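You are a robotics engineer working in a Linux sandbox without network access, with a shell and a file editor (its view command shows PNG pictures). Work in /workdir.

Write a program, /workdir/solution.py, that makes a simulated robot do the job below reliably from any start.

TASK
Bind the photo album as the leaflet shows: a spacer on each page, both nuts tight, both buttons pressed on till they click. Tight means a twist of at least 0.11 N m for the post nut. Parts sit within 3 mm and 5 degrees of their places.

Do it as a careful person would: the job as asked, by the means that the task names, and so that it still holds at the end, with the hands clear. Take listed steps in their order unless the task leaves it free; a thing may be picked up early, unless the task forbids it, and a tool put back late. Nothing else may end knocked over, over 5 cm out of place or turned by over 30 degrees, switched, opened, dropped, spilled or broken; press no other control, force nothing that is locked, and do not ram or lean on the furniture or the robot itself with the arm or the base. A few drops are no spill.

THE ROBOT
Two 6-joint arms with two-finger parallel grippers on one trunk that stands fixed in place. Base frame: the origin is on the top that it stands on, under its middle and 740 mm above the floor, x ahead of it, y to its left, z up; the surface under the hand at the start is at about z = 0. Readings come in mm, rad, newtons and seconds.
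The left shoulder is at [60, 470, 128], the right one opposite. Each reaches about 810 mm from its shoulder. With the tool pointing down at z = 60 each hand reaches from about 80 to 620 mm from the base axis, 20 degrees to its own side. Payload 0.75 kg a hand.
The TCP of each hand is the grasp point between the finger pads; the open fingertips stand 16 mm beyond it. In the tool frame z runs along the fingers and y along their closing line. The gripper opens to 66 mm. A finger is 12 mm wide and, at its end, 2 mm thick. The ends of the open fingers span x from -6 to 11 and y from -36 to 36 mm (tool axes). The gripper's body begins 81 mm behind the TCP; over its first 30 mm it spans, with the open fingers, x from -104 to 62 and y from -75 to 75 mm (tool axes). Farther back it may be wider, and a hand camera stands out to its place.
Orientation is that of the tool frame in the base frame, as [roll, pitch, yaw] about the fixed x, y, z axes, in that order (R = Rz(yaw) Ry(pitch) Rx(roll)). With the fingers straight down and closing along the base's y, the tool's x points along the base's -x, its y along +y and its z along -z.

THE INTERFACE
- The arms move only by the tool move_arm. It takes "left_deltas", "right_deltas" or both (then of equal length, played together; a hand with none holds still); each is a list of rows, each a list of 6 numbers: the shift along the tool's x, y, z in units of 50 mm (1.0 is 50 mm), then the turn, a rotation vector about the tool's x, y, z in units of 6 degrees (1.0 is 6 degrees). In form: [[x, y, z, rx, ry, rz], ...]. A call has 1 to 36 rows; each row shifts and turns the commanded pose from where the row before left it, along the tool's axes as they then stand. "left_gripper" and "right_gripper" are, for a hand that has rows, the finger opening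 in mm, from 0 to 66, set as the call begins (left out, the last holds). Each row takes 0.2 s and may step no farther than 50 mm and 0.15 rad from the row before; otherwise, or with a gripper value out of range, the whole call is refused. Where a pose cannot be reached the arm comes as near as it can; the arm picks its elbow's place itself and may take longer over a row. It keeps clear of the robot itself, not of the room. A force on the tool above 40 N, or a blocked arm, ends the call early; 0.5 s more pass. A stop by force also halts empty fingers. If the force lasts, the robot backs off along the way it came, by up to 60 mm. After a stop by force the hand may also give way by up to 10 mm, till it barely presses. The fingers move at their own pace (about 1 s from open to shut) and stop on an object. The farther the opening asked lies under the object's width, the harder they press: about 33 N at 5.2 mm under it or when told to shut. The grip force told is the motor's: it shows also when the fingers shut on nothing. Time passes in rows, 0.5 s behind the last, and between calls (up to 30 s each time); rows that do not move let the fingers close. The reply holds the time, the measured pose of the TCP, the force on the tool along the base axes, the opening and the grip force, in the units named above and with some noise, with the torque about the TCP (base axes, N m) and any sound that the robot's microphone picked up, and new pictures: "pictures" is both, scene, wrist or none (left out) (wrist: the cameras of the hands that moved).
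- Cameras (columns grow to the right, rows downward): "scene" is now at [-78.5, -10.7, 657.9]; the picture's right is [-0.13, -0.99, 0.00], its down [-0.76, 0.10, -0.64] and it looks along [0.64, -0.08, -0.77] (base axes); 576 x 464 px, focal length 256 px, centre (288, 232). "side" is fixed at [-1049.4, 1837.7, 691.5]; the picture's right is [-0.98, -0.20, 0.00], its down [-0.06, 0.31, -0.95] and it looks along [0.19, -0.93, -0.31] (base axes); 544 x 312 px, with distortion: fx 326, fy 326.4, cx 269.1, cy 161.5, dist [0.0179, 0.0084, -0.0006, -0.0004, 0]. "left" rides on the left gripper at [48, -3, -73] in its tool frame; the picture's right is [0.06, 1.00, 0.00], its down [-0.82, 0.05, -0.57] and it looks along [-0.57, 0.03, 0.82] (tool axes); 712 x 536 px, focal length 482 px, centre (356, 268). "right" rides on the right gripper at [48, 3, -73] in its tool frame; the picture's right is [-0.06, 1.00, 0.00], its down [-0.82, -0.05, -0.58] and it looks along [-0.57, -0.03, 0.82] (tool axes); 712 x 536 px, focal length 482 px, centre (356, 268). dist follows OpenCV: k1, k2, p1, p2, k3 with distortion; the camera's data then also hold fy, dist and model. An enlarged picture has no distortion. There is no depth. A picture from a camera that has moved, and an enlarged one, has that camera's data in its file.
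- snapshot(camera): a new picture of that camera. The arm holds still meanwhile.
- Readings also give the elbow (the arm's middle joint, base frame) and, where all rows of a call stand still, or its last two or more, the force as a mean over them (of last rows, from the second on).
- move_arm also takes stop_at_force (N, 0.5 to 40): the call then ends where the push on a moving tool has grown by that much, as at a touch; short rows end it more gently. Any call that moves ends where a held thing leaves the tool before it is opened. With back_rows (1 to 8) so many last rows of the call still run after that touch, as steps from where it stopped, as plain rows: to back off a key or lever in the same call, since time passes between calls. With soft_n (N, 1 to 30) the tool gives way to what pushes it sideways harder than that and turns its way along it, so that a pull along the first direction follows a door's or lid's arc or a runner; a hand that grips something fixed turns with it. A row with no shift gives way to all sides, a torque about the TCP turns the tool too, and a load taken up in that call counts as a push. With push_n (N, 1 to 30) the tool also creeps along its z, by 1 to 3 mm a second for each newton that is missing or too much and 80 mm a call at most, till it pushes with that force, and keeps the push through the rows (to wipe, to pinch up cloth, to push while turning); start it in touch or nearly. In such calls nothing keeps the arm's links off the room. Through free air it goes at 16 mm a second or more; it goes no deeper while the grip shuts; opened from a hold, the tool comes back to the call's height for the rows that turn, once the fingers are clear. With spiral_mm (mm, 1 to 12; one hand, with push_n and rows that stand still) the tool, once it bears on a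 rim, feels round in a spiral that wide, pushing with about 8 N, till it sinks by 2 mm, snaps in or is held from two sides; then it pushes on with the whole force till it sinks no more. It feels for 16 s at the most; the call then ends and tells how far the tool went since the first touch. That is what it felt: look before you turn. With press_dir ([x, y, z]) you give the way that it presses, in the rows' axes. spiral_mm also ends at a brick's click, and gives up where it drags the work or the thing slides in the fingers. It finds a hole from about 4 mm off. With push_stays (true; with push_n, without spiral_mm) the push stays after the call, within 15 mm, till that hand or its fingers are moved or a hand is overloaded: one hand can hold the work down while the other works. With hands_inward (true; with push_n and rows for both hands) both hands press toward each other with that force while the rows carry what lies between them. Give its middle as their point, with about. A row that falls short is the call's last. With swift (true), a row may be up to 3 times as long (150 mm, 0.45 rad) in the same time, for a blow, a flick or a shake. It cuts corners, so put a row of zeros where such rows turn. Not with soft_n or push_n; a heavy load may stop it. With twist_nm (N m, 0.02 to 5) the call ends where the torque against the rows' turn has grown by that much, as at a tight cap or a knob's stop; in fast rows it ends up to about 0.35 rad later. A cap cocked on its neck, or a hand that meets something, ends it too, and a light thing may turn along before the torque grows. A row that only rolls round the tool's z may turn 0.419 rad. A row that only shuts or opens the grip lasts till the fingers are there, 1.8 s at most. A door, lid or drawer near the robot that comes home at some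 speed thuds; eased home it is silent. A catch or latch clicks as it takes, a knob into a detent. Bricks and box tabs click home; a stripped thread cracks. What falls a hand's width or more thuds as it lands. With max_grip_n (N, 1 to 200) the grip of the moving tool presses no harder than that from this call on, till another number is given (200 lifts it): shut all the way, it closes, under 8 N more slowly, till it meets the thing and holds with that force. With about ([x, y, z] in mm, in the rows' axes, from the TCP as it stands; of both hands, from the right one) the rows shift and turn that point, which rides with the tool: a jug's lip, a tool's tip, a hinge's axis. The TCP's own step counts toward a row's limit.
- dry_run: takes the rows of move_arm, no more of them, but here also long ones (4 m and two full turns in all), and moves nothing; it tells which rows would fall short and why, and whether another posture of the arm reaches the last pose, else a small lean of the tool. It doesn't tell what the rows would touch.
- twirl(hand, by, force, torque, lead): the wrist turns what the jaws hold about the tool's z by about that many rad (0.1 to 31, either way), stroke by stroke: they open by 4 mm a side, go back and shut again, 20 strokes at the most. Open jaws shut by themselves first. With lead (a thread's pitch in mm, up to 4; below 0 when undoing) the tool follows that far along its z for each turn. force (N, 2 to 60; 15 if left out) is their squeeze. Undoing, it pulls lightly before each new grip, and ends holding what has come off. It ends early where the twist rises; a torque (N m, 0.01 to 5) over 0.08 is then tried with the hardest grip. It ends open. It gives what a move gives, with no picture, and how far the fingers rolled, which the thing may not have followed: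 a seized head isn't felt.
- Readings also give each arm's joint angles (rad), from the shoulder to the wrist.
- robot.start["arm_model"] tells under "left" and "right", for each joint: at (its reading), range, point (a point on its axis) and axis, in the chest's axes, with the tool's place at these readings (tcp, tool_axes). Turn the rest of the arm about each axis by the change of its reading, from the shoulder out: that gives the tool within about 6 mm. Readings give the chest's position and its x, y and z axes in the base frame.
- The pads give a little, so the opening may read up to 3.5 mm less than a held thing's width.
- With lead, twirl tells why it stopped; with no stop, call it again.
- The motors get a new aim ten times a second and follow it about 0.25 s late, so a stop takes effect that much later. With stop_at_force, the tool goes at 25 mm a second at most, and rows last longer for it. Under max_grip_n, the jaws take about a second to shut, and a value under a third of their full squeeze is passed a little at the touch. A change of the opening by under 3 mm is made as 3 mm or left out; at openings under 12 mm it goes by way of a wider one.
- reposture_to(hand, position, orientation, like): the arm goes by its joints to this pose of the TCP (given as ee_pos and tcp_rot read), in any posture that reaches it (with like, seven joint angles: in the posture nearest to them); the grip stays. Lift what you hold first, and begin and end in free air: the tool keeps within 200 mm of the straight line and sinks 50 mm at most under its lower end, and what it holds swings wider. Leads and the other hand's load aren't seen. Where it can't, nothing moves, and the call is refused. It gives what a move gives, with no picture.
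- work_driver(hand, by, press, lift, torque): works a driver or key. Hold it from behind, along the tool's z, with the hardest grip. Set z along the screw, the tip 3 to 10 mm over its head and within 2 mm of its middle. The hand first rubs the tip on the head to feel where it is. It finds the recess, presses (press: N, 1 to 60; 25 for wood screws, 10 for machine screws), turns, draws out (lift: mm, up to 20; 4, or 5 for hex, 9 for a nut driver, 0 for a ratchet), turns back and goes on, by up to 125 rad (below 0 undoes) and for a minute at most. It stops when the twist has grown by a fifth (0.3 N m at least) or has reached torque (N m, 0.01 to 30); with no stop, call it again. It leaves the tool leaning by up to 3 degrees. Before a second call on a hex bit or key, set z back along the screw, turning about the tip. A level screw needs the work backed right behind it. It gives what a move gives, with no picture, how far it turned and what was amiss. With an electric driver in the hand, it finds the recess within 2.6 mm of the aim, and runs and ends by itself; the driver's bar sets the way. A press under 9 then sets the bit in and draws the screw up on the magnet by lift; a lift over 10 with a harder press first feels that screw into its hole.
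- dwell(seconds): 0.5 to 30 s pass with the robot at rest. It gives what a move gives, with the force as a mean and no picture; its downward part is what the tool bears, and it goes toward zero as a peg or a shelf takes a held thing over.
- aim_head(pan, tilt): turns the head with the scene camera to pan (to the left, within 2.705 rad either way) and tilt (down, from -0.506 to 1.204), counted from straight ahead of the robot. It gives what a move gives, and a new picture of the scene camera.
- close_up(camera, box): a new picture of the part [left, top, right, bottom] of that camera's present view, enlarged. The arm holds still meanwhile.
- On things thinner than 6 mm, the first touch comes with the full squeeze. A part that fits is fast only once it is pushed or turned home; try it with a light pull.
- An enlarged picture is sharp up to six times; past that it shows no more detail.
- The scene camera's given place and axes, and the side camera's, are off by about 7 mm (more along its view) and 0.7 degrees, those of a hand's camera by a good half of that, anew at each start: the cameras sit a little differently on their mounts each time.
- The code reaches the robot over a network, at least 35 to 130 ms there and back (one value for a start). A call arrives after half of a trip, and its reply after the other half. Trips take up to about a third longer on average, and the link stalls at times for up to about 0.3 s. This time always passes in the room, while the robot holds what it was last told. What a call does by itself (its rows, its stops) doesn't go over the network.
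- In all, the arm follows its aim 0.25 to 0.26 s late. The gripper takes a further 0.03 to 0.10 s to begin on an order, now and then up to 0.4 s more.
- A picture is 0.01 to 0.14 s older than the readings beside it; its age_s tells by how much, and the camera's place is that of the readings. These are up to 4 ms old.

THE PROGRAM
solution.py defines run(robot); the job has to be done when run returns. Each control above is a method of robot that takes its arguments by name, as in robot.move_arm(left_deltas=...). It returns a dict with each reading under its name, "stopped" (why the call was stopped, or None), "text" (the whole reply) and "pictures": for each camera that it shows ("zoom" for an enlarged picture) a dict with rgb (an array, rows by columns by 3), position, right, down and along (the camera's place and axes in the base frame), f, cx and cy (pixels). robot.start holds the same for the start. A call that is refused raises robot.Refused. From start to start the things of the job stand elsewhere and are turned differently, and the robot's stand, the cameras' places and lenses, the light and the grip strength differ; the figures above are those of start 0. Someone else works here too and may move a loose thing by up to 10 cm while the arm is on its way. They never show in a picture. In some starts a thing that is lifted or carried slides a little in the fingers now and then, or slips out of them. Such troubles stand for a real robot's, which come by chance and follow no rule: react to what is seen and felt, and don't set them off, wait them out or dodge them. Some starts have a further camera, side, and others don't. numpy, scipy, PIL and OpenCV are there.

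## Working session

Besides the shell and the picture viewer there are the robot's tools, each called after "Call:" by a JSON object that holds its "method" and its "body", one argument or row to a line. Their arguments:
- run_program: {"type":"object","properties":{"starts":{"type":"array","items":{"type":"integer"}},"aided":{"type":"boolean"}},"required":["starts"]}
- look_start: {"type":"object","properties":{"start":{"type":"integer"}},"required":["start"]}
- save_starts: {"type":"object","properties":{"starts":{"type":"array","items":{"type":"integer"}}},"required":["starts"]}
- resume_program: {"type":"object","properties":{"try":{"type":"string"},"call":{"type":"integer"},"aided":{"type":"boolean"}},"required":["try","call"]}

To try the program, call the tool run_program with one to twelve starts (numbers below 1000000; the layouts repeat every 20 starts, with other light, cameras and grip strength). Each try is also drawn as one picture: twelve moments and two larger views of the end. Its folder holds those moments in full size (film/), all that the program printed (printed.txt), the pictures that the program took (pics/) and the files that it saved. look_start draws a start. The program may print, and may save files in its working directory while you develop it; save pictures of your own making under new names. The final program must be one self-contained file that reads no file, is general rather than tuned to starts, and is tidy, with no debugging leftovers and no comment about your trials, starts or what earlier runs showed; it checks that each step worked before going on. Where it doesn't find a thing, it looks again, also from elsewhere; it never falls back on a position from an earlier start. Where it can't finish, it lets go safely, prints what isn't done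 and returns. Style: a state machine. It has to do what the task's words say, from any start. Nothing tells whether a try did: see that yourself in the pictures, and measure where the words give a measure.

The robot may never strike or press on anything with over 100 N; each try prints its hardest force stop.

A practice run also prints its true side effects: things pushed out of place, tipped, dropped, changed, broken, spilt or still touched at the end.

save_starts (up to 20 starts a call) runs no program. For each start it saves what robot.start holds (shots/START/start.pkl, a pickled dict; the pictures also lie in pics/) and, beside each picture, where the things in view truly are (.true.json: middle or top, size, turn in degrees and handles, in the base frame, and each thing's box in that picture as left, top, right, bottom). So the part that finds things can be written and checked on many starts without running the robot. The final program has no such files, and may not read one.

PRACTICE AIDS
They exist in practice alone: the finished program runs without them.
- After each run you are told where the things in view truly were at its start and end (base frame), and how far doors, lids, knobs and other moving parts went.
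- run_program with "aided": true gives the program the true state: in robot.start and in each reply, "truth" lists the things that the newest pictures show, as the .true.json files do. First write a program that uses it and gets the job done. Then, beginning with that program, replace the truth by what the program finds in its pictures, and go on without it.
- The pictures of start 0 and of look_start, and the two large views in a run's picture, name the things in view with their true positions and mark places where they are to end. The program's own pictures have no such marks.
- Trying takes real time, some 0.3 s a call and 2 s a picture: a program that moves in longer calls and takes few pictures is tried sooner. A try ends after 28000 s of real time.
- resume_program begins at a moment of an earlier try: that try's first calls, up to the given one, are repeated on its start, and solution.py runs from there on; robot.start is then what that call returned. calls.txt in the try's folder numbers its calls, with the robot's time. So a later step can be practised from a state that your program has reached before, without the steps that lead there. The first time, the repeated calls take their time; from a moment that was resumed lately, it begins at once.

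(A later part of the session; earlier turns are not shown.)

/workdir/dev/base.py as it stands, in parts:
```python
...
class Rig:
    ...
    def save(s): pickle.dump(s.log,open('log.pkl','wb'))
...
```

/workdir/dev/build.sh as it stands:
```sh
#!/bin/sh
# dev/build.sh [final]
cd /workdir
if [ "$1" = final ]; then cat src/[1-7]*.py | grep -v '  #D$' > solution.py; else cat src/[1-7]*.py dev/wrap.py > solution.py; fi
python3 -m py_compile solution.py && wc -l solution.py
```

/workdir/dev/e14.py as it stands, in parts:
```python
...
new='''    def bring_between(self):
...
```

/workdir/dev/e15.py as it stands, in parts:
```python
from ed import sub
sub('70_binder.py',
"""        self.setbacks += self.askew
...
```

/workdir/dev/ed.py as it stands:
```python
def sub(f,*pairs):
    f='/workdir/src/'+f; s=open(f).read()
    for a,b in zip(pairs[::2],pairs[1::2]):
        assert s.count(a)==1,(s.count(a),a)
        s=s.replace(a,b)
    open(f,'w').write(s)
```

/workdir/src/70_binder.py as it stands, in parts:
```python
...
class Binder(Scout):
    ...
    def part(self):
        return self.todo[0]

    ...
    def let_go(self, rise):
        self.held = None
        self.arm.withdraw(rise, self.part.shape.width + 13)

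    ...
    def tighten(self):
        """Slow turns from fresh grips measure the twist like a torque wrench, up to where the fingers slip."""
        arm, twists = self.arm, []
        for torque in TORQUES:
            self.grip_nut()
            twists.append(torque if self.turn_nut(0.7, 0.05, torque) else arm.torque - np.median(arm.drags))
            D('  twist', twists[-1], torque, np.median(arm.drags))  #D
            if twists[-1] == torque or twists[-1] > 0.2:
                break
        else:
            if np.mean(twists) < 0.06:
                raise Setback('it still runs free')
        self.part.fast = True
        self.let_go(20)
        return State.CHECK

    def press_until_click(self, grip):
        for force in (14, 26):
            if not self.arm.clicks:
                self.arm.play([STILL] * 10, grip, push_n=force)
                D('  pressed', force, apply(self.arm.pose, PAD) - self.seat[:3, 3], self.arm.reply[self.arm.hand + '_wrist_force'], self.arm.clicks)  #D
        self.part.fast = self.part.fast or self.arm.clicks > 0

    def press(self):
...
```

```bash
cd /workdir; export OMP_NUM_THREADS=1; for d in runs/038_start*; do echo -n "${d#runs/} "; grep -E "   twist|== TIGHTEN" $d/dbg.txt | sed -E 's/\[[0-9]+\] +//; s/== TIGHTEN the (left|right) nut.*/|\1:/; s/twist ([-0-9.]+) ([0-9.]+) .*/\1\/\2/' | tr '\n' ' '; echo; done; python3 dev/c3.py 038
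```

```text
038_start120 |left: 0.2/0.17 |right: 0.17/0.17 
038_start122 |left: 0.18/0.17 0.19/0.17 0.12/0.16 0.15/0.15 |right: 0.13/0.17 0.13/0.17 0.16/0.16 
038_start124 |left: 0.17/0.17 |right: 0.17/0.17 
038_start127 |left: 0.24/0.17 |right: 0.17/0.17 
038_start129 |left: 0.18/0.17 0.23/0.17 |right: 0.17/0.17 
038_start130 |left: 0.16/0.17 0.06/0.17 0.16/0.16 0.15/0.15 |right: 0.16/0.17 0.17/0.17 0.16/0.16 
038_start133 |left: 0.15/0.17 0.09/0.17 0.11/0.16 0.09/0.15 |right: 0.2/0.17 0.18/0.17 0.16/0.16 
038_start139 |left: 0.14/0.17 0.14/0.17 0.13/0.16 0.1/0.15 |right: 0.13/0.17 0.14/0.17 0.13/0.16 0.14/0.15 
038_start141 |left: 0.18/0.17 0.1/0.17 0.12/0.16 0.15/0.15 |right: 0.16/0.17 0.13/0.17 0.16/0.16 
038_start143 |left: 0.17/0.17 |right: 0.17/0.17 
038_start146 |left: 0.17/0.17 |right: 0.17/0.17 
038_start155 |left: 0.12/0.17 0.18/0.17 0.2/0.16 0.19/0.15 |right: 0.16/0.17 0.2/0.17 0.19/0.16 0.16/0.15 
038_start120 l 32.8 F2190(290/290)* s2201(11/39):0.27
038_start120 r 32.8 F2196(292/296)* s2205(9/37)*
038_start122 l 31.9 F2192(296/298)* s2198(6/39):0.25 s2201(2/39):0.26 s2205(4/39):0.18 s2205(0/2)*
038_start122 r 31.8 F2200(303/303)* s2211(11/39):0.21 s2214(3/39):0.21 s2215(1/26)*
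038_start124 l 31.7 F2200(298/316):0.26 F2210(10/9)* s2212(2/17)*
038_start124 r 32.2 F2197(299/307)* s2202(5/4)*
038_start127 l 24.8 F2191(291/296)* s2197(6/39):0.30
038_start127 r 25.3 F2197(296/299)* s2202(5/10)*
038_start129 l 33.0 F2194(295/299)* s2205(11/39):0.24 s2217(12/39):0.29
038_start129 r 32.9 F2201(314/315)* s2205(5/8)*
038_start130 l 26.1 F2189(291/309)* s2192(3/39):0.21 s2195(3/39):0.12 s2197(2/39):0.21 s2198(1/6)*
038_start130 r 26.1 F2194(291/298)* s2197(3/39):0.24 s2200(3/39):0.25 s2202(2/36)*
038_start133 l 22.0 F2192(292/315):0.24 F2198(6/133)* s2200(2/39):0.20 s2201(2/39):0.14 s2203(2/39):0.16 s2204(2/39):0.14
038_start133 r 22.0 F2193(293/315):0.20 F2201(8/154)* s2203(2/39):0.27 s2204(1/39):0.25 s2206(2/39):0.23
038_start139 l 22.6 F2187(294/315):0.22 F2184(-3/60)* s2189(6/39):0.20 s2192(3/39):0.20 s2194(3/39):0.19 s2196(2/39):0.16
038_start139 r 23.0 F2191(294/316)* s2196(5/39):0.19 s2198(2/39):0.20 s2200(2/39):0.19 s2202(2/39):0.20
038_start141 l 28.2 F2187(293/311)* s2198(11/39):0.25 s2200(2/39):0.17 s2202(2/39):0.19 s2203(1/16)*
038_start141 r 28.3 F2201(308/316)* s2205(4/39):0.22 s2207(2/39):0.19 s2209(2/11)*
038_start143 l 32.1 F2203(304/316)* s2205(2/5)*
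038_start143 r 32.1 F2203(303/305)* s2205(2/11)*
038_start146 l 32.6 F2194(295/300)* s2201(7/39)*
038_start146 r 33.0 F2190(290/290)* s2197(8/8)*
038_start155 l 22.1 F2194(294/316):0.28 F2201(7/187)* s2203(3/39):0.22 s2205(2/39):0.27 s2206(2/39):0.27 s2208(2/39):0.27
038_start155 r 22.3 F2194(299/309)* s2197(3/39):0.22 s2199(2/39):0.26 s2201(2/39):0.25 s2203(2/39):0.22
```

```bash
cd /workdir; ls runs/039_start1002/pics | wc -l; cat runs/039_start1002/pics/799_right.json; ls -la runs/039_start1002/
```

```text
332
{"position": [362.3, -144.8, 164.8], "right": [-0.9998, 0.0193, 0.0018], "down": [0.0169, 0.8213, 0.5702], "along": [0.0096, 0.5702, -0.8215], "f": 481.7, "cx": 356.0, "cy": 268.0, "age_s": 0.02}total 1264
drwxr-xr-x   4 agent agent    4096 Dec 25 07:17 .
drwxr-xr-x 167 agent agent    4096 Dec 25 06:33 ..
-rw-r--r--   1 agent agent   15577 Jan  1  1970 calls.txt
drwxr-xr-x   2 agent agent    4096 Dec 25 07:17 film
-rw-r--r--   1 agent agent 1165389 Jan  1  1970 film.png
drwxr-xr-x   2 agent agent   12288 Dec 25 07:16 pics
-rw-r--r--   1 agent agent      63 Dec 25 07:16 printed.txt
-rw-r--r--   1 agent agent   81584 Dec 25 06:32 solution.py
```

```bash
cd /workdir; python3 - <<'E'
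import glob,re
import numpy as np
rows=[]
for d in sorted(glob.glob('runs/0[23][0-9]_start*/dbg.txt')):
    cur=None
    for l in open(d):
        if '== TIGHTEN' in l: cur=[d[5:-8],l.split()[4],[],'']; rows.append(cur)
        elif cur is not None and re.search(r'\]   twist ',l):
            p=l.split(); 
            try: cur[2].append(float(p[2]))
            except: pass
        elif 'SETBACK' in l and cur is not None and 'free' in l: cur[3]='FREE'
rows=[r for r in rows if r[2]]
print(len(rows))
for r in sorted(rows,key=lambda r:max(r[2]))[:16]: print(r, round(np.mean(r[2]),3))
E
```

```text
159
['025_start35', 'right', [-0.03], ''] -0.03
['032_start38', 'left', [0.0, 0.01, 0.05, 0.03], 'FREE'] 0.022
['027_start51', 'right', [0.06], ''] 0.06
['027_start48', 'right', [0.07], ''] 0.07
['025_start38', 'left', [0.09], ''] 0.09
['027_start48', 'left', [0.08, 0.08, 0.09, 0.06], ''] 0.078
['025_start38', 'left', [0.1], ''] 0.1
['025_start38', 'left', [0.1], ''] 0.1
['027_start38', 'left', [0.1, 0.07], ''] 0.085
['025_start22', 'left', [0.11], ''] 0.11
['025_start38', 'left', [0.11], ''] 0.11
['032_start48', 'left', [0.09, 0.08, 0.09, 0.11], ''] 0.092
['025_start22', 'left', [0.12], ''] 0.12
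['025_start38', 'left', [0.12], ''] 0.12
['027_start48', 'right', [0.08, 0.08, 0.12, 0.09], ''] 0.092
['025_start30', 'right', [0.13], ''] 0.13
```

```bash
cd /workdir; export OMP_NUM_THREADS=1; python3 dev/c3.py 027 032 2>/dev/null | grep -E "start(48|38) " | cut -c1-200; cd dev; python3 - <<'E'
from ed import sub
sub('70_binder.py',
"""        self.part.fast = True
        self.let_go(20)
""",
"""        print('%s: tightened with %.2f N m' % (self.part.name, max(twists)))
        self.part.fast = True
        self.let_go(20)
""",
"""        self.part.fast = self.part.fast or self.arm.clicks > 0
""",
"""        if self.arm.clicks:
            print('%s: clicked' % self.part.name)
            self.part.fast = True
""")
E
cd /workdir; dev/build.sh; timeout 500 python3 dev/mock.py 0.0 2>&1 | tail -8; dev/build.sh final; diff solution.py bak/sol_039_final.py; cp solution.py bak/sol_040_final.py
```

```text
027_start38 l 24.5 F2194(297/309)* s2199(5/39):0.17 s2200(2/39):0.14 F2201(1/5)* s2203(3/39):0.20 s2205(2/39):0.24 s2207(2/39):0.19 s2208(2/39):0.22
027_start48 l 21.6 F2183(295/315):0.16 F2199(16/151)* s2201(2/39):0.12 s2202(2/39):0.12 s2203(2/39):0.13 s2205(2/39):0.10 F2208(3/275)* F2209(2/122)* s2211(2/39):0.13 s2212(1/39):0.18 s2212(1/39):0.12
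027_start48 r 22.5 F2193(294/315):0.18 F2204(11/128)* s2208(4/39):0.20 s2209(1/39):0.15 s2211(2/39):0.13 F2211(1/69)* s2212(1/39):0.14 F2212(0/91)* s2213(1/39):0.14 s2215(2/39):0.14 s2216(2/39):0.18 s
032_start38 l 24.6 F2195(198/218)* s2200(5/39):0.21 s2203(3/39):0.25 s2204(1/10)*
032_start38 r 24.1 F2201(307/315):0.21 F2209(8/74)* s2211(2/32)*
032_start48 l 22.0 F2182(290/316):0.19 F2198(16/148)* s2200(2/39):0.14 s2201(1/39):0.13 s2202(1/39):0.14 s2203(1/39):0.16
032_start48 r 22.2 F2191(287/315):0.23 F2205(14/170)* s2206(1/39):0.24 s2207(1/39):0.24 s2209(1/39):0.18 s2210(1/39):0.24
1691 solution.py
the left nut: tightened with 0.17 N m
the right nut: tightened with 0.17 N m
the red button: clicked
the yellow button: clicked
The album is bound.
564 778.4000000000265
1640 solution.py
1528d1527
<         print('%s: tightened with %.2f N m' % (self.part.name, max(twists)))
1537,1539c1536
<         if self.arm.clicks:
<             print('%s: clicked' % self.part.name)
<             self.part.fast = True
---
>         self.part.fast = self.part.fast or self.arm.clicks > 0
```

Call:
{"method": "run_program", "body": {
  "starts": [1012,1013,1014,1015,1016,1017,1018,1019,1020,1021,1022,1023],
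  "aided": false
}}

```text
start 1012: the program ran to its end; ended at 1325 s after 806 calls; force stops 0; side effects: none; picture: runs/040_start1012/film.png
truly, at the start (base frame, mm): album page middle [360.0, -282.0, 19.0], turned -90.0 degrees; spacer strip middle [410.0, 374.0, 18.0], turned -3.0 degrees; album page middle [267.0, 211.0, 19.0], turned -93.0 degrees; spacer strip middle [409.0, 344.0, 18.0], turned -3.0 degrees; album page middle [447.0, 202.0, 19.0], turned -93.0 degrees; spacer strip middle [407.0, 314.0, 18.0], turned -3.0 degrees; album page middle [270.0, -282.0, 19.0], turned -90.0 degrees; spacer strip middle [405.0, -398.0, 18.0], turned 0.0 degrees; album page middle [357.0, 207.0, 19.0], turned -93.0 degrees; spacer strip middle [405.0, -440.0, 18.0], turned 0.0 degrees; front cover middle [450.0, -282.0, 21.0], turned -90.0 degrees; post nut middle [296.0, 358.0, 14.0], turned -93.0 degrees; post nut middle [224.0, 336.0, 14.0], turned -51.0 degrees; snap button middle [312.0, -479.0, 6.0], turned -26.0 degrees; snap button middle [120.0, -223.0, 6.0], turned -178.0 degrees; back cover middle [375.0, -30.0, 39.0], turned -90.0 degrees
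truly, at the end (base frame, mm): album page middle [376.0, -30.0, 24.0], turned -90.0 degrees; spacer strip middle [398.0, -29.0, 35.0], turned -90.0 degrees; album page middle [376.0, -29.0, 29.0], turned -90.0 degrees; spacer strip middle [398.0, -29.0, 40.0], turned -90.0 degrees; album page middle [376.0, -29.0, 34.0], turned -90.0 degrees; spacer strip middle [398.0, -29.0, 45.0], turned -90.0 degrees; album page middle [376.0, -29.0, 39.0], turned -90.0 degrees; spacer strip middle [398.0, -29.0, 25.0], turned 90.0 degrees; album page middle [375.0, -29.0, 44.0], turned -90.0 degrees; spacer strip middle [398.0, -29.0, 30.0], turned 90.0 degrees; front cover middle [375.0, -29.0, 51.0], turned -90.0 degrees; post nut middle [398.0, 31.0, 57.0], turned 154.0 degrees; post nut middle [398.0, -89.0, 57.0], turned -133.0 degrees; snap button middle [364.0, 29.0, 56.0], turned -147.0 degrees; snap button middle [364.0, -87.0, 56.0], turned 111.0 degrees; right page board middle [360.0, -330.0, 8.0], turned -90.0 degrees
the left nut, tighten: it still runs free
the left nut: tightened with 0.17 N m
the right nut: tightened with 0.27 N m
the red button: clicked
the yellow button: clicked
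The album is bound.

start 1013: the program ran to its end; ended at 1263 s after 729 calls; force stops 0; side effects: none; picture: runs/040_start1013/film.png
truly, at the start (base frame, mm): album page middle [350.0, -254.0, 19.0], turned -91.0 degrees; spacer strip middle [409.0, 385.0, 18.0], turned 0.0 degrees; album page middle [276.0, 214.0, 19.0], turned -90.0 degrees; spacer strip middle [410.0, 355.0, 18.0], turned 0.0 degrees; album page middle [456.0, 215.0, 19.0], turned -90.0 degrees; spacer strip middle [410.0, 325.0, 18.0], turned 0.0 degrees; album page middle [260.0, -253.0, 19.0], turned -91.0 degrees; spacer strip middle [393.0, -371.0, 18.0], turned -1.0 degrees; album page middle [366.0, 215.0, 19.0], turned -90.0 degrees; spacer strip middle [392.0, -413.0, 18.0], turned -1.0 degrees; front cover middle [440.0, -255.0, 21.0], turned -91.0 degrees; post nut middle [297.0, 362.0, 14.0], turned -90.0 degrees; post nut middle [216.0, 276.0, 8.0], turned -85.0 degrees; snap button middle [392.0, -478.0, 6.0], turned -62.0 degrees; snap button middle [115.0, -254.0, 6.0], turned 108.0 degrees; back cover middle [375.0, -30.0, 39.0], turned -90.0 degrees
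truly, at the end (base frame, mm): album page middle [375.0, -29.0, 24.0], turned -90.0 degrees; spacer strip middle [398.0, -29.0, 25.0], turned -90.0 degrees; album page middle [375.0, -29.0, 29.0], turned -90.0 degrees; spacer strip middle [397.0, -29.0, 40.0], turned -90.0 degrees; album page middle [375.0, -29.0, 34.0], turned -90.0 degrees; spacer strip middle [397.0, -29.0, 35.0], turned -90.0 degrees; album page middle [375.0, -29.0, 39.0], turned -90.0 degrees; spacer strip middle [397.0, -29.0, 45.0], turned 90.0 degrees; album page middle [375.0, -29.0, 44.0], turned -90.0 degrees; spacer strip middle [397.0, -29.0, 30.0], turned 90.0 degrees; front cover middle [375.0, -29.0, 51.0], turned -90.0 degrees; post nut middle [398.0, 30.0, 57.0], turned 161.0 degrees; post nut middle [398.0, -90.0, 57.0], turned 175.0 degrees; snap button middle [365.0, 29.0, 56.0], turned 90.0 degrees; snap button middle [365.0, -87.0, 56.0], turned 28.0 degrees; right page board middle [349.0, -302.0, 8.0], turned -91.0 degrees
the left nut, tighten: it still runs free
the left nut: tightened with 0.21 N m
the right nut: tightened with 0.17 N m
the red button: clicked
the yellow button: clicked
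The album is bound.

start 1014: the program ran to its end; ended at 1322 s after 829 calls; force stops 0; side effects: none; picture: runs/040_start1014/film.png
truly, at the start (base frame, mm): album page middle [360.0, -282.0, 19.0], turned -90.0 degrees; spacer strip middle [407.0, 377.0, 18.0], turned -2.0 degrees; album page middle [265.0, 212.0, 19.0], turned -92.0 degrees; spacer strip middle [405.0, 347.0, 18.0], turned -2.0 degrees; album page middle [445.0, 205.0, 19.0], turned -92.0 degrees; spacer strip middle [404.0, 317.0, 18.0], turned -2.0 degrees; album page middle [270.0, -282.0, 19.0], turned -90.0 degrees; spacer strip middle [405.0, -398.0, 18.0], turned 0.0 degrees; album page middle [355.0, 209.0, 19.0], turned -92.0 degrees; spacer strip middle [405.0, -440.0, 18.0], turned 0.0 degrees; front cover middle [450.0, -282.0, 21.0], turned -90.0 degrees; post nut middle [293.0, 359.0, 14.0], turned -92.0 degrees; post nut middle [166.0, 161.0, 7.0], turned -7.0 degrees; snap button middle [294.0, -422.0, 13.0], turned -90.0 degrees; snap button middle [168.0, -365.0, 6.0], turned -74.0 degrees; back cover middle [375.0, -30.0, 39.0], turned -90.0 degrees
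truly, at the end (base frame, mm): album page middle [376.0, -30.0, 24.0], turned -90.0 degrees; spacer strip middle [398.0, -30.0, 35.0], turned -90.0 degrees; album page middle [375.0, -29.0, 29.0], turned -90.0 degrees; spacer strip middle [398.0, -29.0, 40.0], turned -90.0 degrees; album page middle [376.0, -30.0, 34.0], turned -90.0 degrees; spacer strip middle [398.0, -29.0, 45.0], turned -90.0 degrees; album page middle [375.0, -29.0, 39.0], turned -90.0 degrees; spacer strip middle [397.0, -29.0, 25.0], turned 90.0 degrees; album page middle [376.0, -29.0, 44.0], turned -90.0 degrees; spacer strip middle [397.0, -29.0, 30.0], turned 90.0 degrees; front cover middle [375.0, -30.0, 51.0], turned -90.0 degrees; post nut middle [398.0, 30.0, 57.0], turned 164.0 degrees; post nut middle [397.0, -90.0, 57.0], turned -43.0 degrees; snap button middle [364.0, 28.0, 56.0], turned 50.0 degrees; snap button middle [364.0, -88.0, 56.0], turned -116.0 degrees; right page board middle [360.0, -330.0, 8.0], turned -90.0 degrees
the left nut: tightened with 0.14 N m
the right nut: tightened with 0.20 N m
the red button: clicked
the yellow button: clicked
The album is bound.

start 1015: the program ran to its end; ended at 1212 s after 701 calls; force stops 0; side effects: none; picture: runs/040_start1015/film.png
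truly, at the start (base frame, mm): album page middle [334.0, -309.0, 19.0], turned -98.0 degrees; spacer strip middle [413.0, 395.0, 18.0], turned 0.0 degrees; album page middle [278.0, 225.0, 19.0], turned -90.0 degrees; spacer strip middle [413.0, 365.0, 18.0], turned 0.0 degrees; album page middle [458.0, 225.0, 19.0], turned -90.0 degrees; spacer strip middle [413.0, 335.0, 18.0], turned 0.0 degrees; album page middle [245.0, -297.0, 19.0], turned -98.0 degrees; spacer strip middle [363.0, -430.0, 18.0], turned -8.0 degrees; album page middle [368.0, 225.0, 19.0], turned -90.0 degrees; spacer strip middle [358.0, -471.0, 18.0], turned -8.0 degrees; front cover middle [424.0, -321.0, 21.0], turned -98.0 degrees; post nut middle [300.0, 373.0, 14.0], turned -90.0 degrees; post nut middle [117.0, 207.0, 7.0], turned 150.0 degrees; snap button middle [477.0, -354.0, 9.0], turned -106.0 degrees; snap button middle [238.0, -480.0, 13.0], turned 30.0 degrees; back cover middle [375.0, -30.0, 39.0], turned -90.0 degrees
truly, at the end (base frame, mm): album page middle [376.0, -30.0, 24.0], turned -90.0 degrees; spacer strip middle [398.0, -30.0, 25.0], turned -90.0 degrees; album page middle [376.0, -30.0, 29.0], turned -90.0 degrees; spacer strip middle [398.0, -30.0, 30.0], turned -90.0 degrees; album page middle [376.0, -29.0, 34.0], turned -90.0 degrees; spacer strip middle [398.0, -29.0, 35.0], turned -90.0 degrees; album page middle [376.0, -29.0, 39.0], turned -90.0 degrees; spacer strip middle [398.0, -30.0, 45.0], turned 90.0 degrees; album page middle [377.0, -30.0, 44.0], turned -90.0 degrees; spacer strip middle [397.0, -30.0, 40.0], turned 90.0 degrees; front cover middle [377.0, -30.0, 51.0], turned -90.0 degrees; post nut middle [398.0, 31.0, 57.0], turned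 167.0 degrees; post nut middle [398.0, -89.0, 57.0], turned 167.0 degrees; snap button middle [366.0, 28.0, 56.0], turned 153.0 degrees; snap button middle [366.0, -88.0, 56.0], turned -64.0 degrees; right page board middle [328.0, -356.0, 8.0], turned -98.0 degrees
the left nut: tightened with 0.22 N m
the right nut: tightened with 0.17 N m
the red button: clicked
the yellow button: clicked
The album is bound.

start 1016: the program ran to its end; ended at 1199 s after 724 calls; force stops 0; side effects: none; picture: runs/040_start1016/film.png
truly, at the start (base frame, mm): album page middle [363.0, -255.0, 19.0], turned -90.0 degrees; spacer strip middle [405.0, 392.0, 18.0], turned 0.0 degrees; album page middle [270.0, 222.0, 19.0], turned -90.0 degrees; spacer strip middle [405.0, 362.0, 18.0], turned 0.0 degrees; album page middle [450.0, 222.0, 19.0], turned -90.0 degrees; spacer strip middle [405.0, 332.0, 18.0], turned 0.0 degrees; album page middle [273.0, -256.0, 19.0], turned -90.0 degrees; spacer strip middle [409.0, -371.0, 18.0], turned 0.0 degrees; album page middle [360.0, 222.0, 19.0], turned -90.0 degrees; spacer strip middle [409.0, -413.0, 18.0], turned 0.0 degrees; front cover middle [453.0, -254.0, 21.0], turned -90.0 degrees; post nut middle [292.0, 370.0, 14.0], turned -90.0 degrees; post nut middle [98.0, 326.0, 7.0], turned -103.0 degrees; snap button middle [298.0, -396.0, 13.0], turned -90.0 degrees; snap button middle [229.0, -425.0, 13.0], turned 7.0 degrees; right page board middle [363.0, -303.0, 8.0], turned -90.0 degrees
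truly, at the end (base frame, mm): album page middle [375.0, -30.0, 24.0], turned -90.0 degrees; spacer strip middle [397.0, -30.0, 25.0], turned -90.0 degrees; album page middle [375.0, -30.0, 29.0], turned -90.0 degrees; spacer strip middle [397.0, -30.0, 35.0], turned -90.0 degrees; album page middle [375.0, -29.0, 34.0], turned -90.0 degrees; spacer strip middle [398.0, -30.0, 40.0], turned -90.0 degrees; album page middle [375.0, -30.0, 39.0], turned -90.0 degrees; spacer strip middle [398.0, -29.0, 30.0], turned 90.0 degrees; album page middle [376.0, -30.0, 44.0], turned -90.0 degrees; spacer strip middle [397.0, -30.0, 45.0], turned 90.0 degrees; front cover middle [375.0, -30.0, 51.0], turned -90.0 degrees; post nut middle [398.0, 30.0, 57.0], turned 162.0 degrees; post nut middle [398.0, -90.0, 57.0], turned 142.0 degrees; snap button middle [364.0, 28.0, 56.0], turned 42.0 degrees; snap button middle [364.0, -88.0, 56.0], turned -28.0 degrees; right page board middle [363.0, -303.0, 8.0], turned -90.0 degrees
the left nut: tightened with 0.17 N m
the right nut: tightened with 0.19 N m
the red button: clicked
the yellow button: clicked
The album is bound.

start 1017: the program ran to its end; ended at 1182 s after 680 calls; force stops 0; side effects: none; picture: runs/040_start1017/film.png
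truly, at the start (base frame, mm): album page middle [356.0, -284.0, 19.0], turned -93.0 degrees; spacer strip middle [405.0, 392.0, 18.0], turned 0.0 degrees; album page middle [270.0, 222.0, 19.0], turned -90.0 degrees; spacer strip middle [405.0, 362.0, 18.0], turned 0.0 degrees; album page middle [450.0, 222.0, 19.0], turned -90.0 degrees; spacer strip middle [405.0, 332.0, 18.0], turned 0.0 degrees; album page middle [266.0, -280.0, 19.0], turned -93.0 degrees; spacer strip middle [395.0, -402.0, 18.0], turned -3.0 degrees; album page middle [360.0, 222.0, 19.0], turned -90.0 degrees; spacer strip middle [393.0, -444.0, 18.0], turned -3.0 degrees; front cover middle [445.0, -289.0, 21.0], turned -93.0 degrees; post nut middle [290.0, 419.0, 8.0], turned -76.0 degrees; post nut middle [112.0, 308.0, 7.0], turned 123.0 degrees; snap button middle [346.0, -480.0, 9.0], turned 75.0 degrees; snap button middle [119.0, -275.0, 6.0], turned -36.0 degrees; back cover middle [375.0, -30.0, 39.0], turned -90.0 degrees
truly, at the end (base frame, mm): album page middle [376.0, -31.0, 24.0], turned -90.0 degrees; spacer strip middle [398.0, -31.0, 25.0], turned -90.0 degrees; album page middle [376.0, -30.0, 29.0], turned -90.0 degrees; spacer strip middle [397.0, -30.0, 30.0], turned -90.0 degrees; album page middle [376.0, -30.0, 34.0], turned -90.0 degrees; spacer strip middle [398.0, -30.0, 35.0], turned -90.0 degrees; album page middle [376.0, -29.0, 39.0], turned -90.0 degrees; spacer strip middle [397.0, -29.0, 40.0], turned 90.0 degrees; album page middle [376.0, -29.0, 44.0], turned -90.0 degrees; spacer strip middle [398.0, -29.0, 45.0], turned 90.0 degrees; front cover middle [376.0, -29.0, 51.0], turned -90.0 degrees; post nut middle [398.0, 30.0, 57.0], turned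 -124.0 degrees; post nut middle [398.0, -90.0, 57.0], turned 29.0 degrees; snap button middle [365.0, 29.0, 56.0], turned -29.0 degrees; snap button middle [365.0, -87.0, 56.0], turned -103.0 degrees; right page board middle [353.0, -332.0, 8.0], turned -93.0 degrees
the left nut: tightened with 0.17 N m
the right nut: tightened with 0.17 N m
the red button: clicked
the yellow button: clicked
The album is bound.

start 1018: the program ran to its end; ended at 1423 s after 826 calls; force stops 0; side effects: none; picture: runs/040_start1018/film.png
truly, at the start (base frame, mm): album page middle [360.0, -282.0, 19.0], turned -90.0 degrees; spacer strip middle [405.0, 392.0, 18.0], turned 0.0 degrees; album page middle [270.0, 222.0, 19.0], turned -90.0 degrees; spacer strip middle [405.0, 362.0, 18.0], turned 0.0 degrees; album page middle [450.0, 222.0, 19.0], turned -90.0 degrees; spacer strip middle [405.0, 332.0, 18.0], turned 0.0 degrees; album page middle [270.0, -282.0, 19.0], turned -90.0 degrees; spacer strip middle [405.0, -398.0, 18.0], turned 0.0 degrees; album page middle [360.0, 222.0, 19.0], turned -90.0 degrees; spacer strip middle [405.0, -440.0, 18.0], turned 0.0 degrees; front cover middle [450.0, -282.0, 21.0], turned -90.0 degrees; post nut middle [292.0, 370.0, 14.0], turned -90.0 degrees; post nut middle [173.0, 207.0, 7.0], turned -127.0 degrees; snap button middle [335.0, -479.0, 6.0], turned -57.0 degrees; snap button middle [165.0, -231.0, 6.0], turned -178.0 degrees; back cover middle [375.0, -30.0, 39.0], turned -90.0 degrees
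truly, at the end (base frame, mm): album page middle [375.0, -31.0, 24.0], turned -90.0 degrees; spacer strip middle [398.0, -30.0, 25.0], turned -90.0 degrees; album page middle [376.0, -30.0, 29.0], turned -90.0 degrees; spacer strip middle [397.0, -30.0, 45.0], turned -90.0 degrees; album page middle [376.0, -31.0, 34.0], turned -90.0 degrees; spacer strip middle [398.0, -30.0, 30.0], turned -90.0 degrees; album page middle [376.0, -31.0, 39.0], turned -90.0 degrees; spacer strip middle [398.0, -31.0, 35.0], turned 90.0 degrees; album page middle [376.0, -30.0, 44.0], turned -90.0 degrees; spacer strip middle [398.0, -31.0, 40.0], turned 90.0 degrees; front cover middle [375.0, -30.0, 51.0], turned -90.0 degrees; post nut middle [398.0, 30.0, 57.0], turned 168.0 degrees; post nut middle [398.0, -90.0, 57.0], turned -167.0 degrees; snap button middle [365.0, 28.0, 56.0], turned 178.0 degrees; snap button middle [364.0, -88.0, 56.0], turned 112.0 degrees; right page board middle [360.0, -330.0, 8.0], turned -90.0 degrees
the left nut: tightened with 0.18 N m
the right nut, pick: it is no longer there
the right nut: tightened with 0.18 N m
the red button: clicked
the yellow button: clicked
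The album is bound.

start 1019: the program ran to its end; ended at 1258 s after 748 calls; force stops 0; side effects: none; picture: runs/040_start1019/film.png
truly, at the start (base frame, mm): album page middle [360.0, -282.0, 19.0], turned -90.0 degrees; spacer strip middle [405.0, 392.0, 18.0], turned 0.0 degrees; album page middle [270.0, 222.0, 19.0], turned -90.0 degrees; spacer strip middle [405.0, 362.0, 18.0], turned 0.0 degrees; album page middle [450.0, 222.0, 19.0], turned -90.0 degrees; spacer strip middle [405.0, 332.0, 18.0], turned 0.0 degrees; album page middle [270.0, -282.0, 19.0], turned -90.0 degrees; spacer strip middle [405.0, -398.0, 18.0], turned 0.0 degrees; album page middle [360.0, 222.0, 19.0], turned -90.0 degrees; spacer strip middle [405.0, -440.0, 18.0], turned 0.0 degrees; front cover middle [450.0, -282.0, 21.0], turned -90.0 degrees; post nut middle [293.0, 337.0, 14.0], turned -23.0 degrees; post nut middle [141.0, 203.0, 7.0], turned -61.0 degrees; snap button middle [294.0, -422.0, 13.0], turned -90.0 degrees; snap button middle [180.0, -389.0, 6.0], turned 55.0 degrees; back cover middle [375.0, -30.0, 39.0], turned -90.0 degrees
truly, at the end (base frame, mm): album page middle [375.0, -29.0, 24.0], turned -90.0 degrees; spacer strip middle [398.0, -30.0, 25.0], turned -91.0 degrees; album page middle [376.0, -29.0, 29.0], turned -91.0 degrees; spacer strip middle [398.0, -29.0, 30.0], turned -90.0 degrees; album page middle [375.0, -29.0, 34.0], turned -90.0 degrees; spacer strip middle [398.0, -29.0, 40.0], turned -90.0 degrees; album page middle [376.0, -30.0, 39.0], turned -90.0 degrees; spacer strip middle [398.0, -30.0, 35.0], turned 90.0 degrees; album page middle [375.0, -29.0, 44.0], turned -90.0 degrees; spacer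 strip middle [398.0, -29.0, 45.0], turned 90.0 degrees; front cover middle [376.0, -29.0, 51.0], turned -90.0 degrees; post nut middle [398.0, 31.0, 57.0], turned -135.0 degrees; post nut middle [398.0, -89.0, 57.0], turned -88.0 degrees; snap button middle [366.0, 29.0, 56.0], turned 45.0 degrees; snap button middle [365.0, -87.0, 56.0], turned 9.0 degrees; right page board middle [360.0, -330.0, 8.0], turned -90.0 degrees
the left nut: tightened with 0.21 N m
the right nut: tightened with 0.23 N m
the red button: clicked
the yellow button: clicked
The album is bound.

start 1020: the program ran to its end; ended at 1263 s after 755 calls; force stops 0; side effects: none; picture: runs/040_start1020/film.png
truly, at the start (base frame, mm): album page middle [352.0, -279.0, 19.0], turned -89.0 degrees; spacer strip middle [405.0, 392.0, 18.0], turned 0.0 degrees; album page middle [270.0, 222.0, 19.0], turned -90.0 degrees; spacer strip middle [405.0, 362.0, 18.0], turned 0.0 degrees; album page middle [450.0, 222.0, 19.0], turned -90.0 degrees; spacer strip middle [405.0, 332.0, 18.0], turned 0.0 degrees; album page middle [262.0, -280.0, 19.0], turned -89.0 degrees; spacer strip middle [398.0, -395.0, 18.0], turned 1.0 degrees; album page middle [360.0, 222.0, 19.0], turned -90.0 degrees; spacer strip middle [398.0, -437.0, 18.0], turned 1.0 degrees; front cover middle [442.0, -279.0, 21.0], turned -89.0 degrees; post nut middle [292.0, 370.0, 14.0], turned -90.0 degrees; post nut middle [163.0, 148.0, 7.0], turned -20.0 degrees; snap button middle [305.0, -477.0, 6.0], turned -11.0 degrees; snap button middle [173.0, -208.0, 6.0], turned -5.0 degrees; back cover middle [375.0, -30.0, 39.0], turned -90.0 degrees
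truly, at the end (base frame, mm): album page middle [376.0, -30.0, 24.0], turned -91.0 degrees; spacer strip middle [398.0, -30.0, 25.0], turned -90.0 degrees; album page middle [376.0, -30.0, 29.0], turned -90.0 degrees; spacer strip middle [397.0, -30.0, 30.0], turned -90.0 degrees; album page middle [376.0, -30.0, 34.0], turned -90.0 degrees; spacer strip middle [397.0, -30.0, 35.0], turned -90.0 degrees; album page middle [375.0, -30.0, 39.0], turned -90.0 degrees; spacer strip middle [397.0, -30.0, 45.0], turned 90.0 degrees; album page middle [375.0, -29.0, 44.0], turned -90.0 degrees; spacer strip middle [397.0, -30.0, 40.0], turned 90.0 degrees; front cover middle [375.0, -30.0, 51.0], turned -90.0 degrees; post nut middle [398.0, 30.0, 57.0], turned 160.0 degrees; post nut middle [398.0, -90.0, 57.0], turned -29.0 degrees; snap button middle [364.0, 28.0, 56.0], turned 178.0 degrees; snap button middle [364.0, -88.0, 56.0], turned -66.0 degrees; right page board middle [352.0, -327.0, 8.0], turned -89.0 degrees
the left nut: tightened with 0.20 N m
the right nut: tightened with 0.17 N m
the red button, pick: it is no longer there
the red button: clicked
the yellow button: clicked
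The album is bound.

start 1021: the program ran to its end; ended at 1254 s after 696 calls; force stops 0; side effects: none; picture: runs/040_start1021/film.png
truly, at the start (base frame, mm): album page middle [306.0, -205.0, 19.0], turned -87.0 degrees; spacer strip middle [359.0, 467.0, 18.0], turned 0.0 degrees; album page middle [225.0, 297.0, 19.0], turned -90.0 degrees; spacer strip middle [359.0, 437.0, 18.0], turned 0.0 degrees; album page middle [405.0, 298.0, 19.0], turned -90.0 degrees; spacer strip middle [359.0, 407.0, 18.0], turned 0.0 degrees; album page middle [217.0, -210.0, 19.0], turned -87.0 degrees; spacer strip middle [357.0, -319.0, 18.0], turned 3.0 degrees; album page middle [315.0, 297.0, 19.0], turned -90.0 degrees; spacer strip middle [360.0, -361.0, 18.0], turned 3.0 degrees; front cover middle [396.0, -200.0, 21.0], turned -87.0 degrees; post nut middle [246.0, 445.0, 14.0], turned -90.0 degrees; post nut middle [34.0, 226.0, 7.0], turned 50.0 degrees; snap button middle [248.0, -348.0, 13.0], turned -87.0 degrees; snap button middle [60.0, -181.0, 6.0], turned 9.0 degrees; back cover middle [325.0, 20.0, 39.0], turned -90.0 degrees
truly, at the end (base frame, mm): album page middle [326.0, 20.0, 24.0], turned -90.0 degrees; spacer strip middle [348.0, 21.0, 30.0], turned -90.0 degrees; album page middle [325.0, 21.0, 29.0], turned -90.0 degrees; spacer strip middle [347.0, 21.0, 25.0], turned -90.0 degrees; album page middle [325.0, 21.0, 34.0], turned -90.0 degrees; spacer strip middle [347.0, 21.0, 35.0], turned -90.0 degrees; album page middle [325.0, 20.0, 39.0], turned -90.0 degrees; spacer strip middle [347.0, 21.0, 40.0], turned 90.0 degrees; album page middle [325.0, 21.0, 44.0], turned -90.0 degrees; spacer strip middle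 [347.0, 20.0, 45.0], turned 90.0 degrees; front cover middle [325.0, 20.0, 51.0], turned -90.0 degrees; post nut middle [348.0, 81.0, 57.0], turned -171.0 degrees; post nut middle [347.0, -39.0, 57.0], turned -46.0 degrees; snap button middle [314.0, 78.0, 56.0], turned -32.0 degrees; snap button middle [314.0, -38.0, 56.0], turned -81.0 degrees; left page board middle [314.0, 345.0, 8.0], turned -90.0 degrees
the left nut, pick: it is no longer there
the left nut: tightened with 0.17 N m
the right nut: tightened with 0.21 N m
the red button: clicked
the yellow button: clicked
The album is bound.

start 1022: the program ran to its end; ended at 1202 s after 733 calls; force stops 0; side effects: none; picture: runs/040_start1022/film.png
truly, at the start (base frame, mm): album page middle [356.0, -271.0, 19.0], turned -87.0 degrees; spacer strip middle [412.0, 363.0, 18.0], turned -1.0 degrees; album page middle [273.0, 196.0, 19.0], turned -91.0 degrees; spacer strip middle [411.0, 333.0, 18.0], turned -1.0 degrees; album page middle [453.0, 192.0, 19.0], turned -91.0 degrees; spacer strip middle [410.0, 303.0, 18.0], turned -1.0 degrees; album page middle [266.0, -275.0, 19.0], turned -87.0 degrees; spacer strip middle [406.0, -384.0, 18.0], turned 3.0 degrees; album page middle [363.0, 194.0, 19.0], turned -91.0 degrees; spacer strip middle [408.0, -426.0, 18.0], turned 3.0 degrees; front cover middle [446.0, -266.0, 21.0], turned -87.0 degrees; post nut middle [298.0, 344.0, 14.0], turned -91.0 degrees; post nut middle [211.0, 342.0, 7.0], turned -84.0 degrees; snap button middle [296.0, -413.0, 13.0], turned -87.0 degrees; snap button middle [132.0, -256.0, 6.0], turned 1.0 degrees; right page board middle [358.0, -318.0, 8.0], turned -87.0 degrees
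truly, at the end (base frame, mm): album page middle [376.0, -30.0, 24.0], turned -90.0 degrees; spacer strip middle [398.0, -30.0, 30.0], turned -90.0 degrees; album page middle [376.0, -30.0, 29.0], turned -90.0 degrees; spacer strip middle [397.0, -29.0, 40.0], turned -90.0 degrees; album page middle [376.0, -30.0, 34.0], turned -90.0 degrees; spacer strip middle [398.0, -29.0, 45.0], turned -90.0 degrees; album page middle [376.0, -30.0, 39.0], turned -90.0 degrees; spacer strip middle [398.0, -30.0, 25.0], turned 90.0 degrees; album page middle [376.0, -29.0, 44.0], turned -90.0 degrees; spacer strip middle [398.0, -30.0, 35.0], turned 90.0 degrees; front cover middle [376.0, -29.0, 51.0], turned -90.0 degrees; post nut middle [398.0, 30.0, 57.0], turned 166.0 degrees; post nut middle [398.0, -90.0, 57.0], turned -170.0 degrees; snap button middle [365.0, 29.0, 56.0], turned 51.0 degrees; snap button middle [365.0, -87.0, 56.0], turned -67.0 degrees; right page board middle [358.0, -318.0, 8.0], turned -87.0 degrees
the left nut: tightened with 0.17 N m
the right nut: tightened with 0.16 N m
the red button: clicked
the yellow button: clicked
The album is bound.

start 1023: the program ran to its end; ended at 1498 s after 894 calls; force stops 0; side effects: none; picture: runs/040_start1023/film.png
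truly, at the start (base frame, mm): album page middle [343.0, -280.0, 19.0], turned -82.0 degrees; spacer strip middle [405.0, 392.0, 18.0], turned 0.0 degrees; album page middle [270.0, 222.0, 19.0], turned -90.0 degrees; spacer strip middle [405.0, 362.0, 18.0], turned 0.0 degrees; album page middle [450.0, 222.0, 19.0], turned -90.0 degrees; spacer strip middle [405.0, 332.0, 18.0], turned 0.0 degrees; album page middle [253.0, -292.0, 19.0], turned -82.0 degrees; spacer strip middle [402.0, -389.0, 18.0], turned 8.0 degrees; album page middle [360.0, 222.0, 19.0], turned -90.0 degrees; spacer strip middle [408.0, -430.0, 18.0], turned 8.0 degrees; front cover middle [432.0, -268.0, 21.0], turned -82.0 degrees; post nut middle [292.0, 370.0, 14.0], turned -90.0 degrees; post nut middle [78.0, 307.0, 7.0], turned -131.0 degrees; snap button middle [329.0, -479.0, 9.0], turned -34.0 degrees; snap button middle [107.0, -334.0, 6.0], turned -99.0 degrees; back cover middle [375.0, -30.0, 39.0], turned -90.0 degrees
truly, at the end (base frame, mm): album page middle [376.0, -31.0, 24.0], turned -90.0 degrees; spacer strip middle [398.0, -31.0, 25.0], turned 90.0 degrees; album page middle [376.0, -30.0, 29.0], turned -90.0 degrees; spacer strip middle [398.0, -31.0, 35.0], turned -90.0 degrees; album page middle [376.0, -31.0, 34.0], turned -90.0 degrees; spacer strip middle [398.0, -31.0, 30.0], turned -90.0 degrees; album page middle [376.0, -30.0, 39.0], turned -90.0 degrees; spacer strip middle [397.0, -30.0, 40.0], turned 90.0 degrees; album page middle [376.0, -30.0, 44.0], turned -90.0 degrees; spacer strip middle [398.0, -30.0, 45.0], turned 90.0 degrees; front cover middle [375.0, -30.0, 51.0], turned -90.0 degrees; post nut middle [398.0, 30.0, 57.0], turned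 171.0 degrees; post nut middle [398.0, -90.0, 57.0], turned -134.0 degrees; snap button middle [364.0, 28.0, 56.0], turned 150.0 degrees; snap button middle [364.0, -88.0, 56.0], turned -157.0 degrees; right page board middle [349.0, -327.0, 8.0], turned -82.0 degrees
the spacer on the red page, thread: stopped in row 11 (left hand): the held thing left the tool; the commanded pose is now the measured one
the spacer on the red page, pick: the fingers have not taken it
the spacer on the red page, pick: the fingers do not come down beside it
the spacer on the red page, thread: a place is out of the reach of the left hand
the left nut: tightened with 0.21 N m
the right nut: tightened with 0.20 N m
the red button, pick: it is no longer there
the red button: clicked
the yellow button: clicked
The album is bound.
```

```bash
cd /workdir; python3 - <<'E'
import glob,re
from PIL import Image, ImageDraw
runs=sorted(glob.glob('runs/040_start*'))
W,H=440,331
M=Image.new('RGB',(4*W,3*H))
for i,d in enumerate(runs):
    p=sorted(glob.glob(d+'/pics/*.png'),key=lambda s:int(re.search(r'/(\d+)_[a-z]+\.png',s).group(1)))[-1]
    im=Image.open(p).convert('RGB').resize((W,H)); ImageDraw.Draw(im).text((4,4),d[-4:],fill=(255,255,0))
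    M.paste(im,((i%4)*W,(i//4)*H))
M.save('v/end040.png')
E
cmp solution.py runs/040_start1023/solution.py && echo same; grep -c "D(.*#D\|pickle\|truth" solution.py
```

```text
same
0
```

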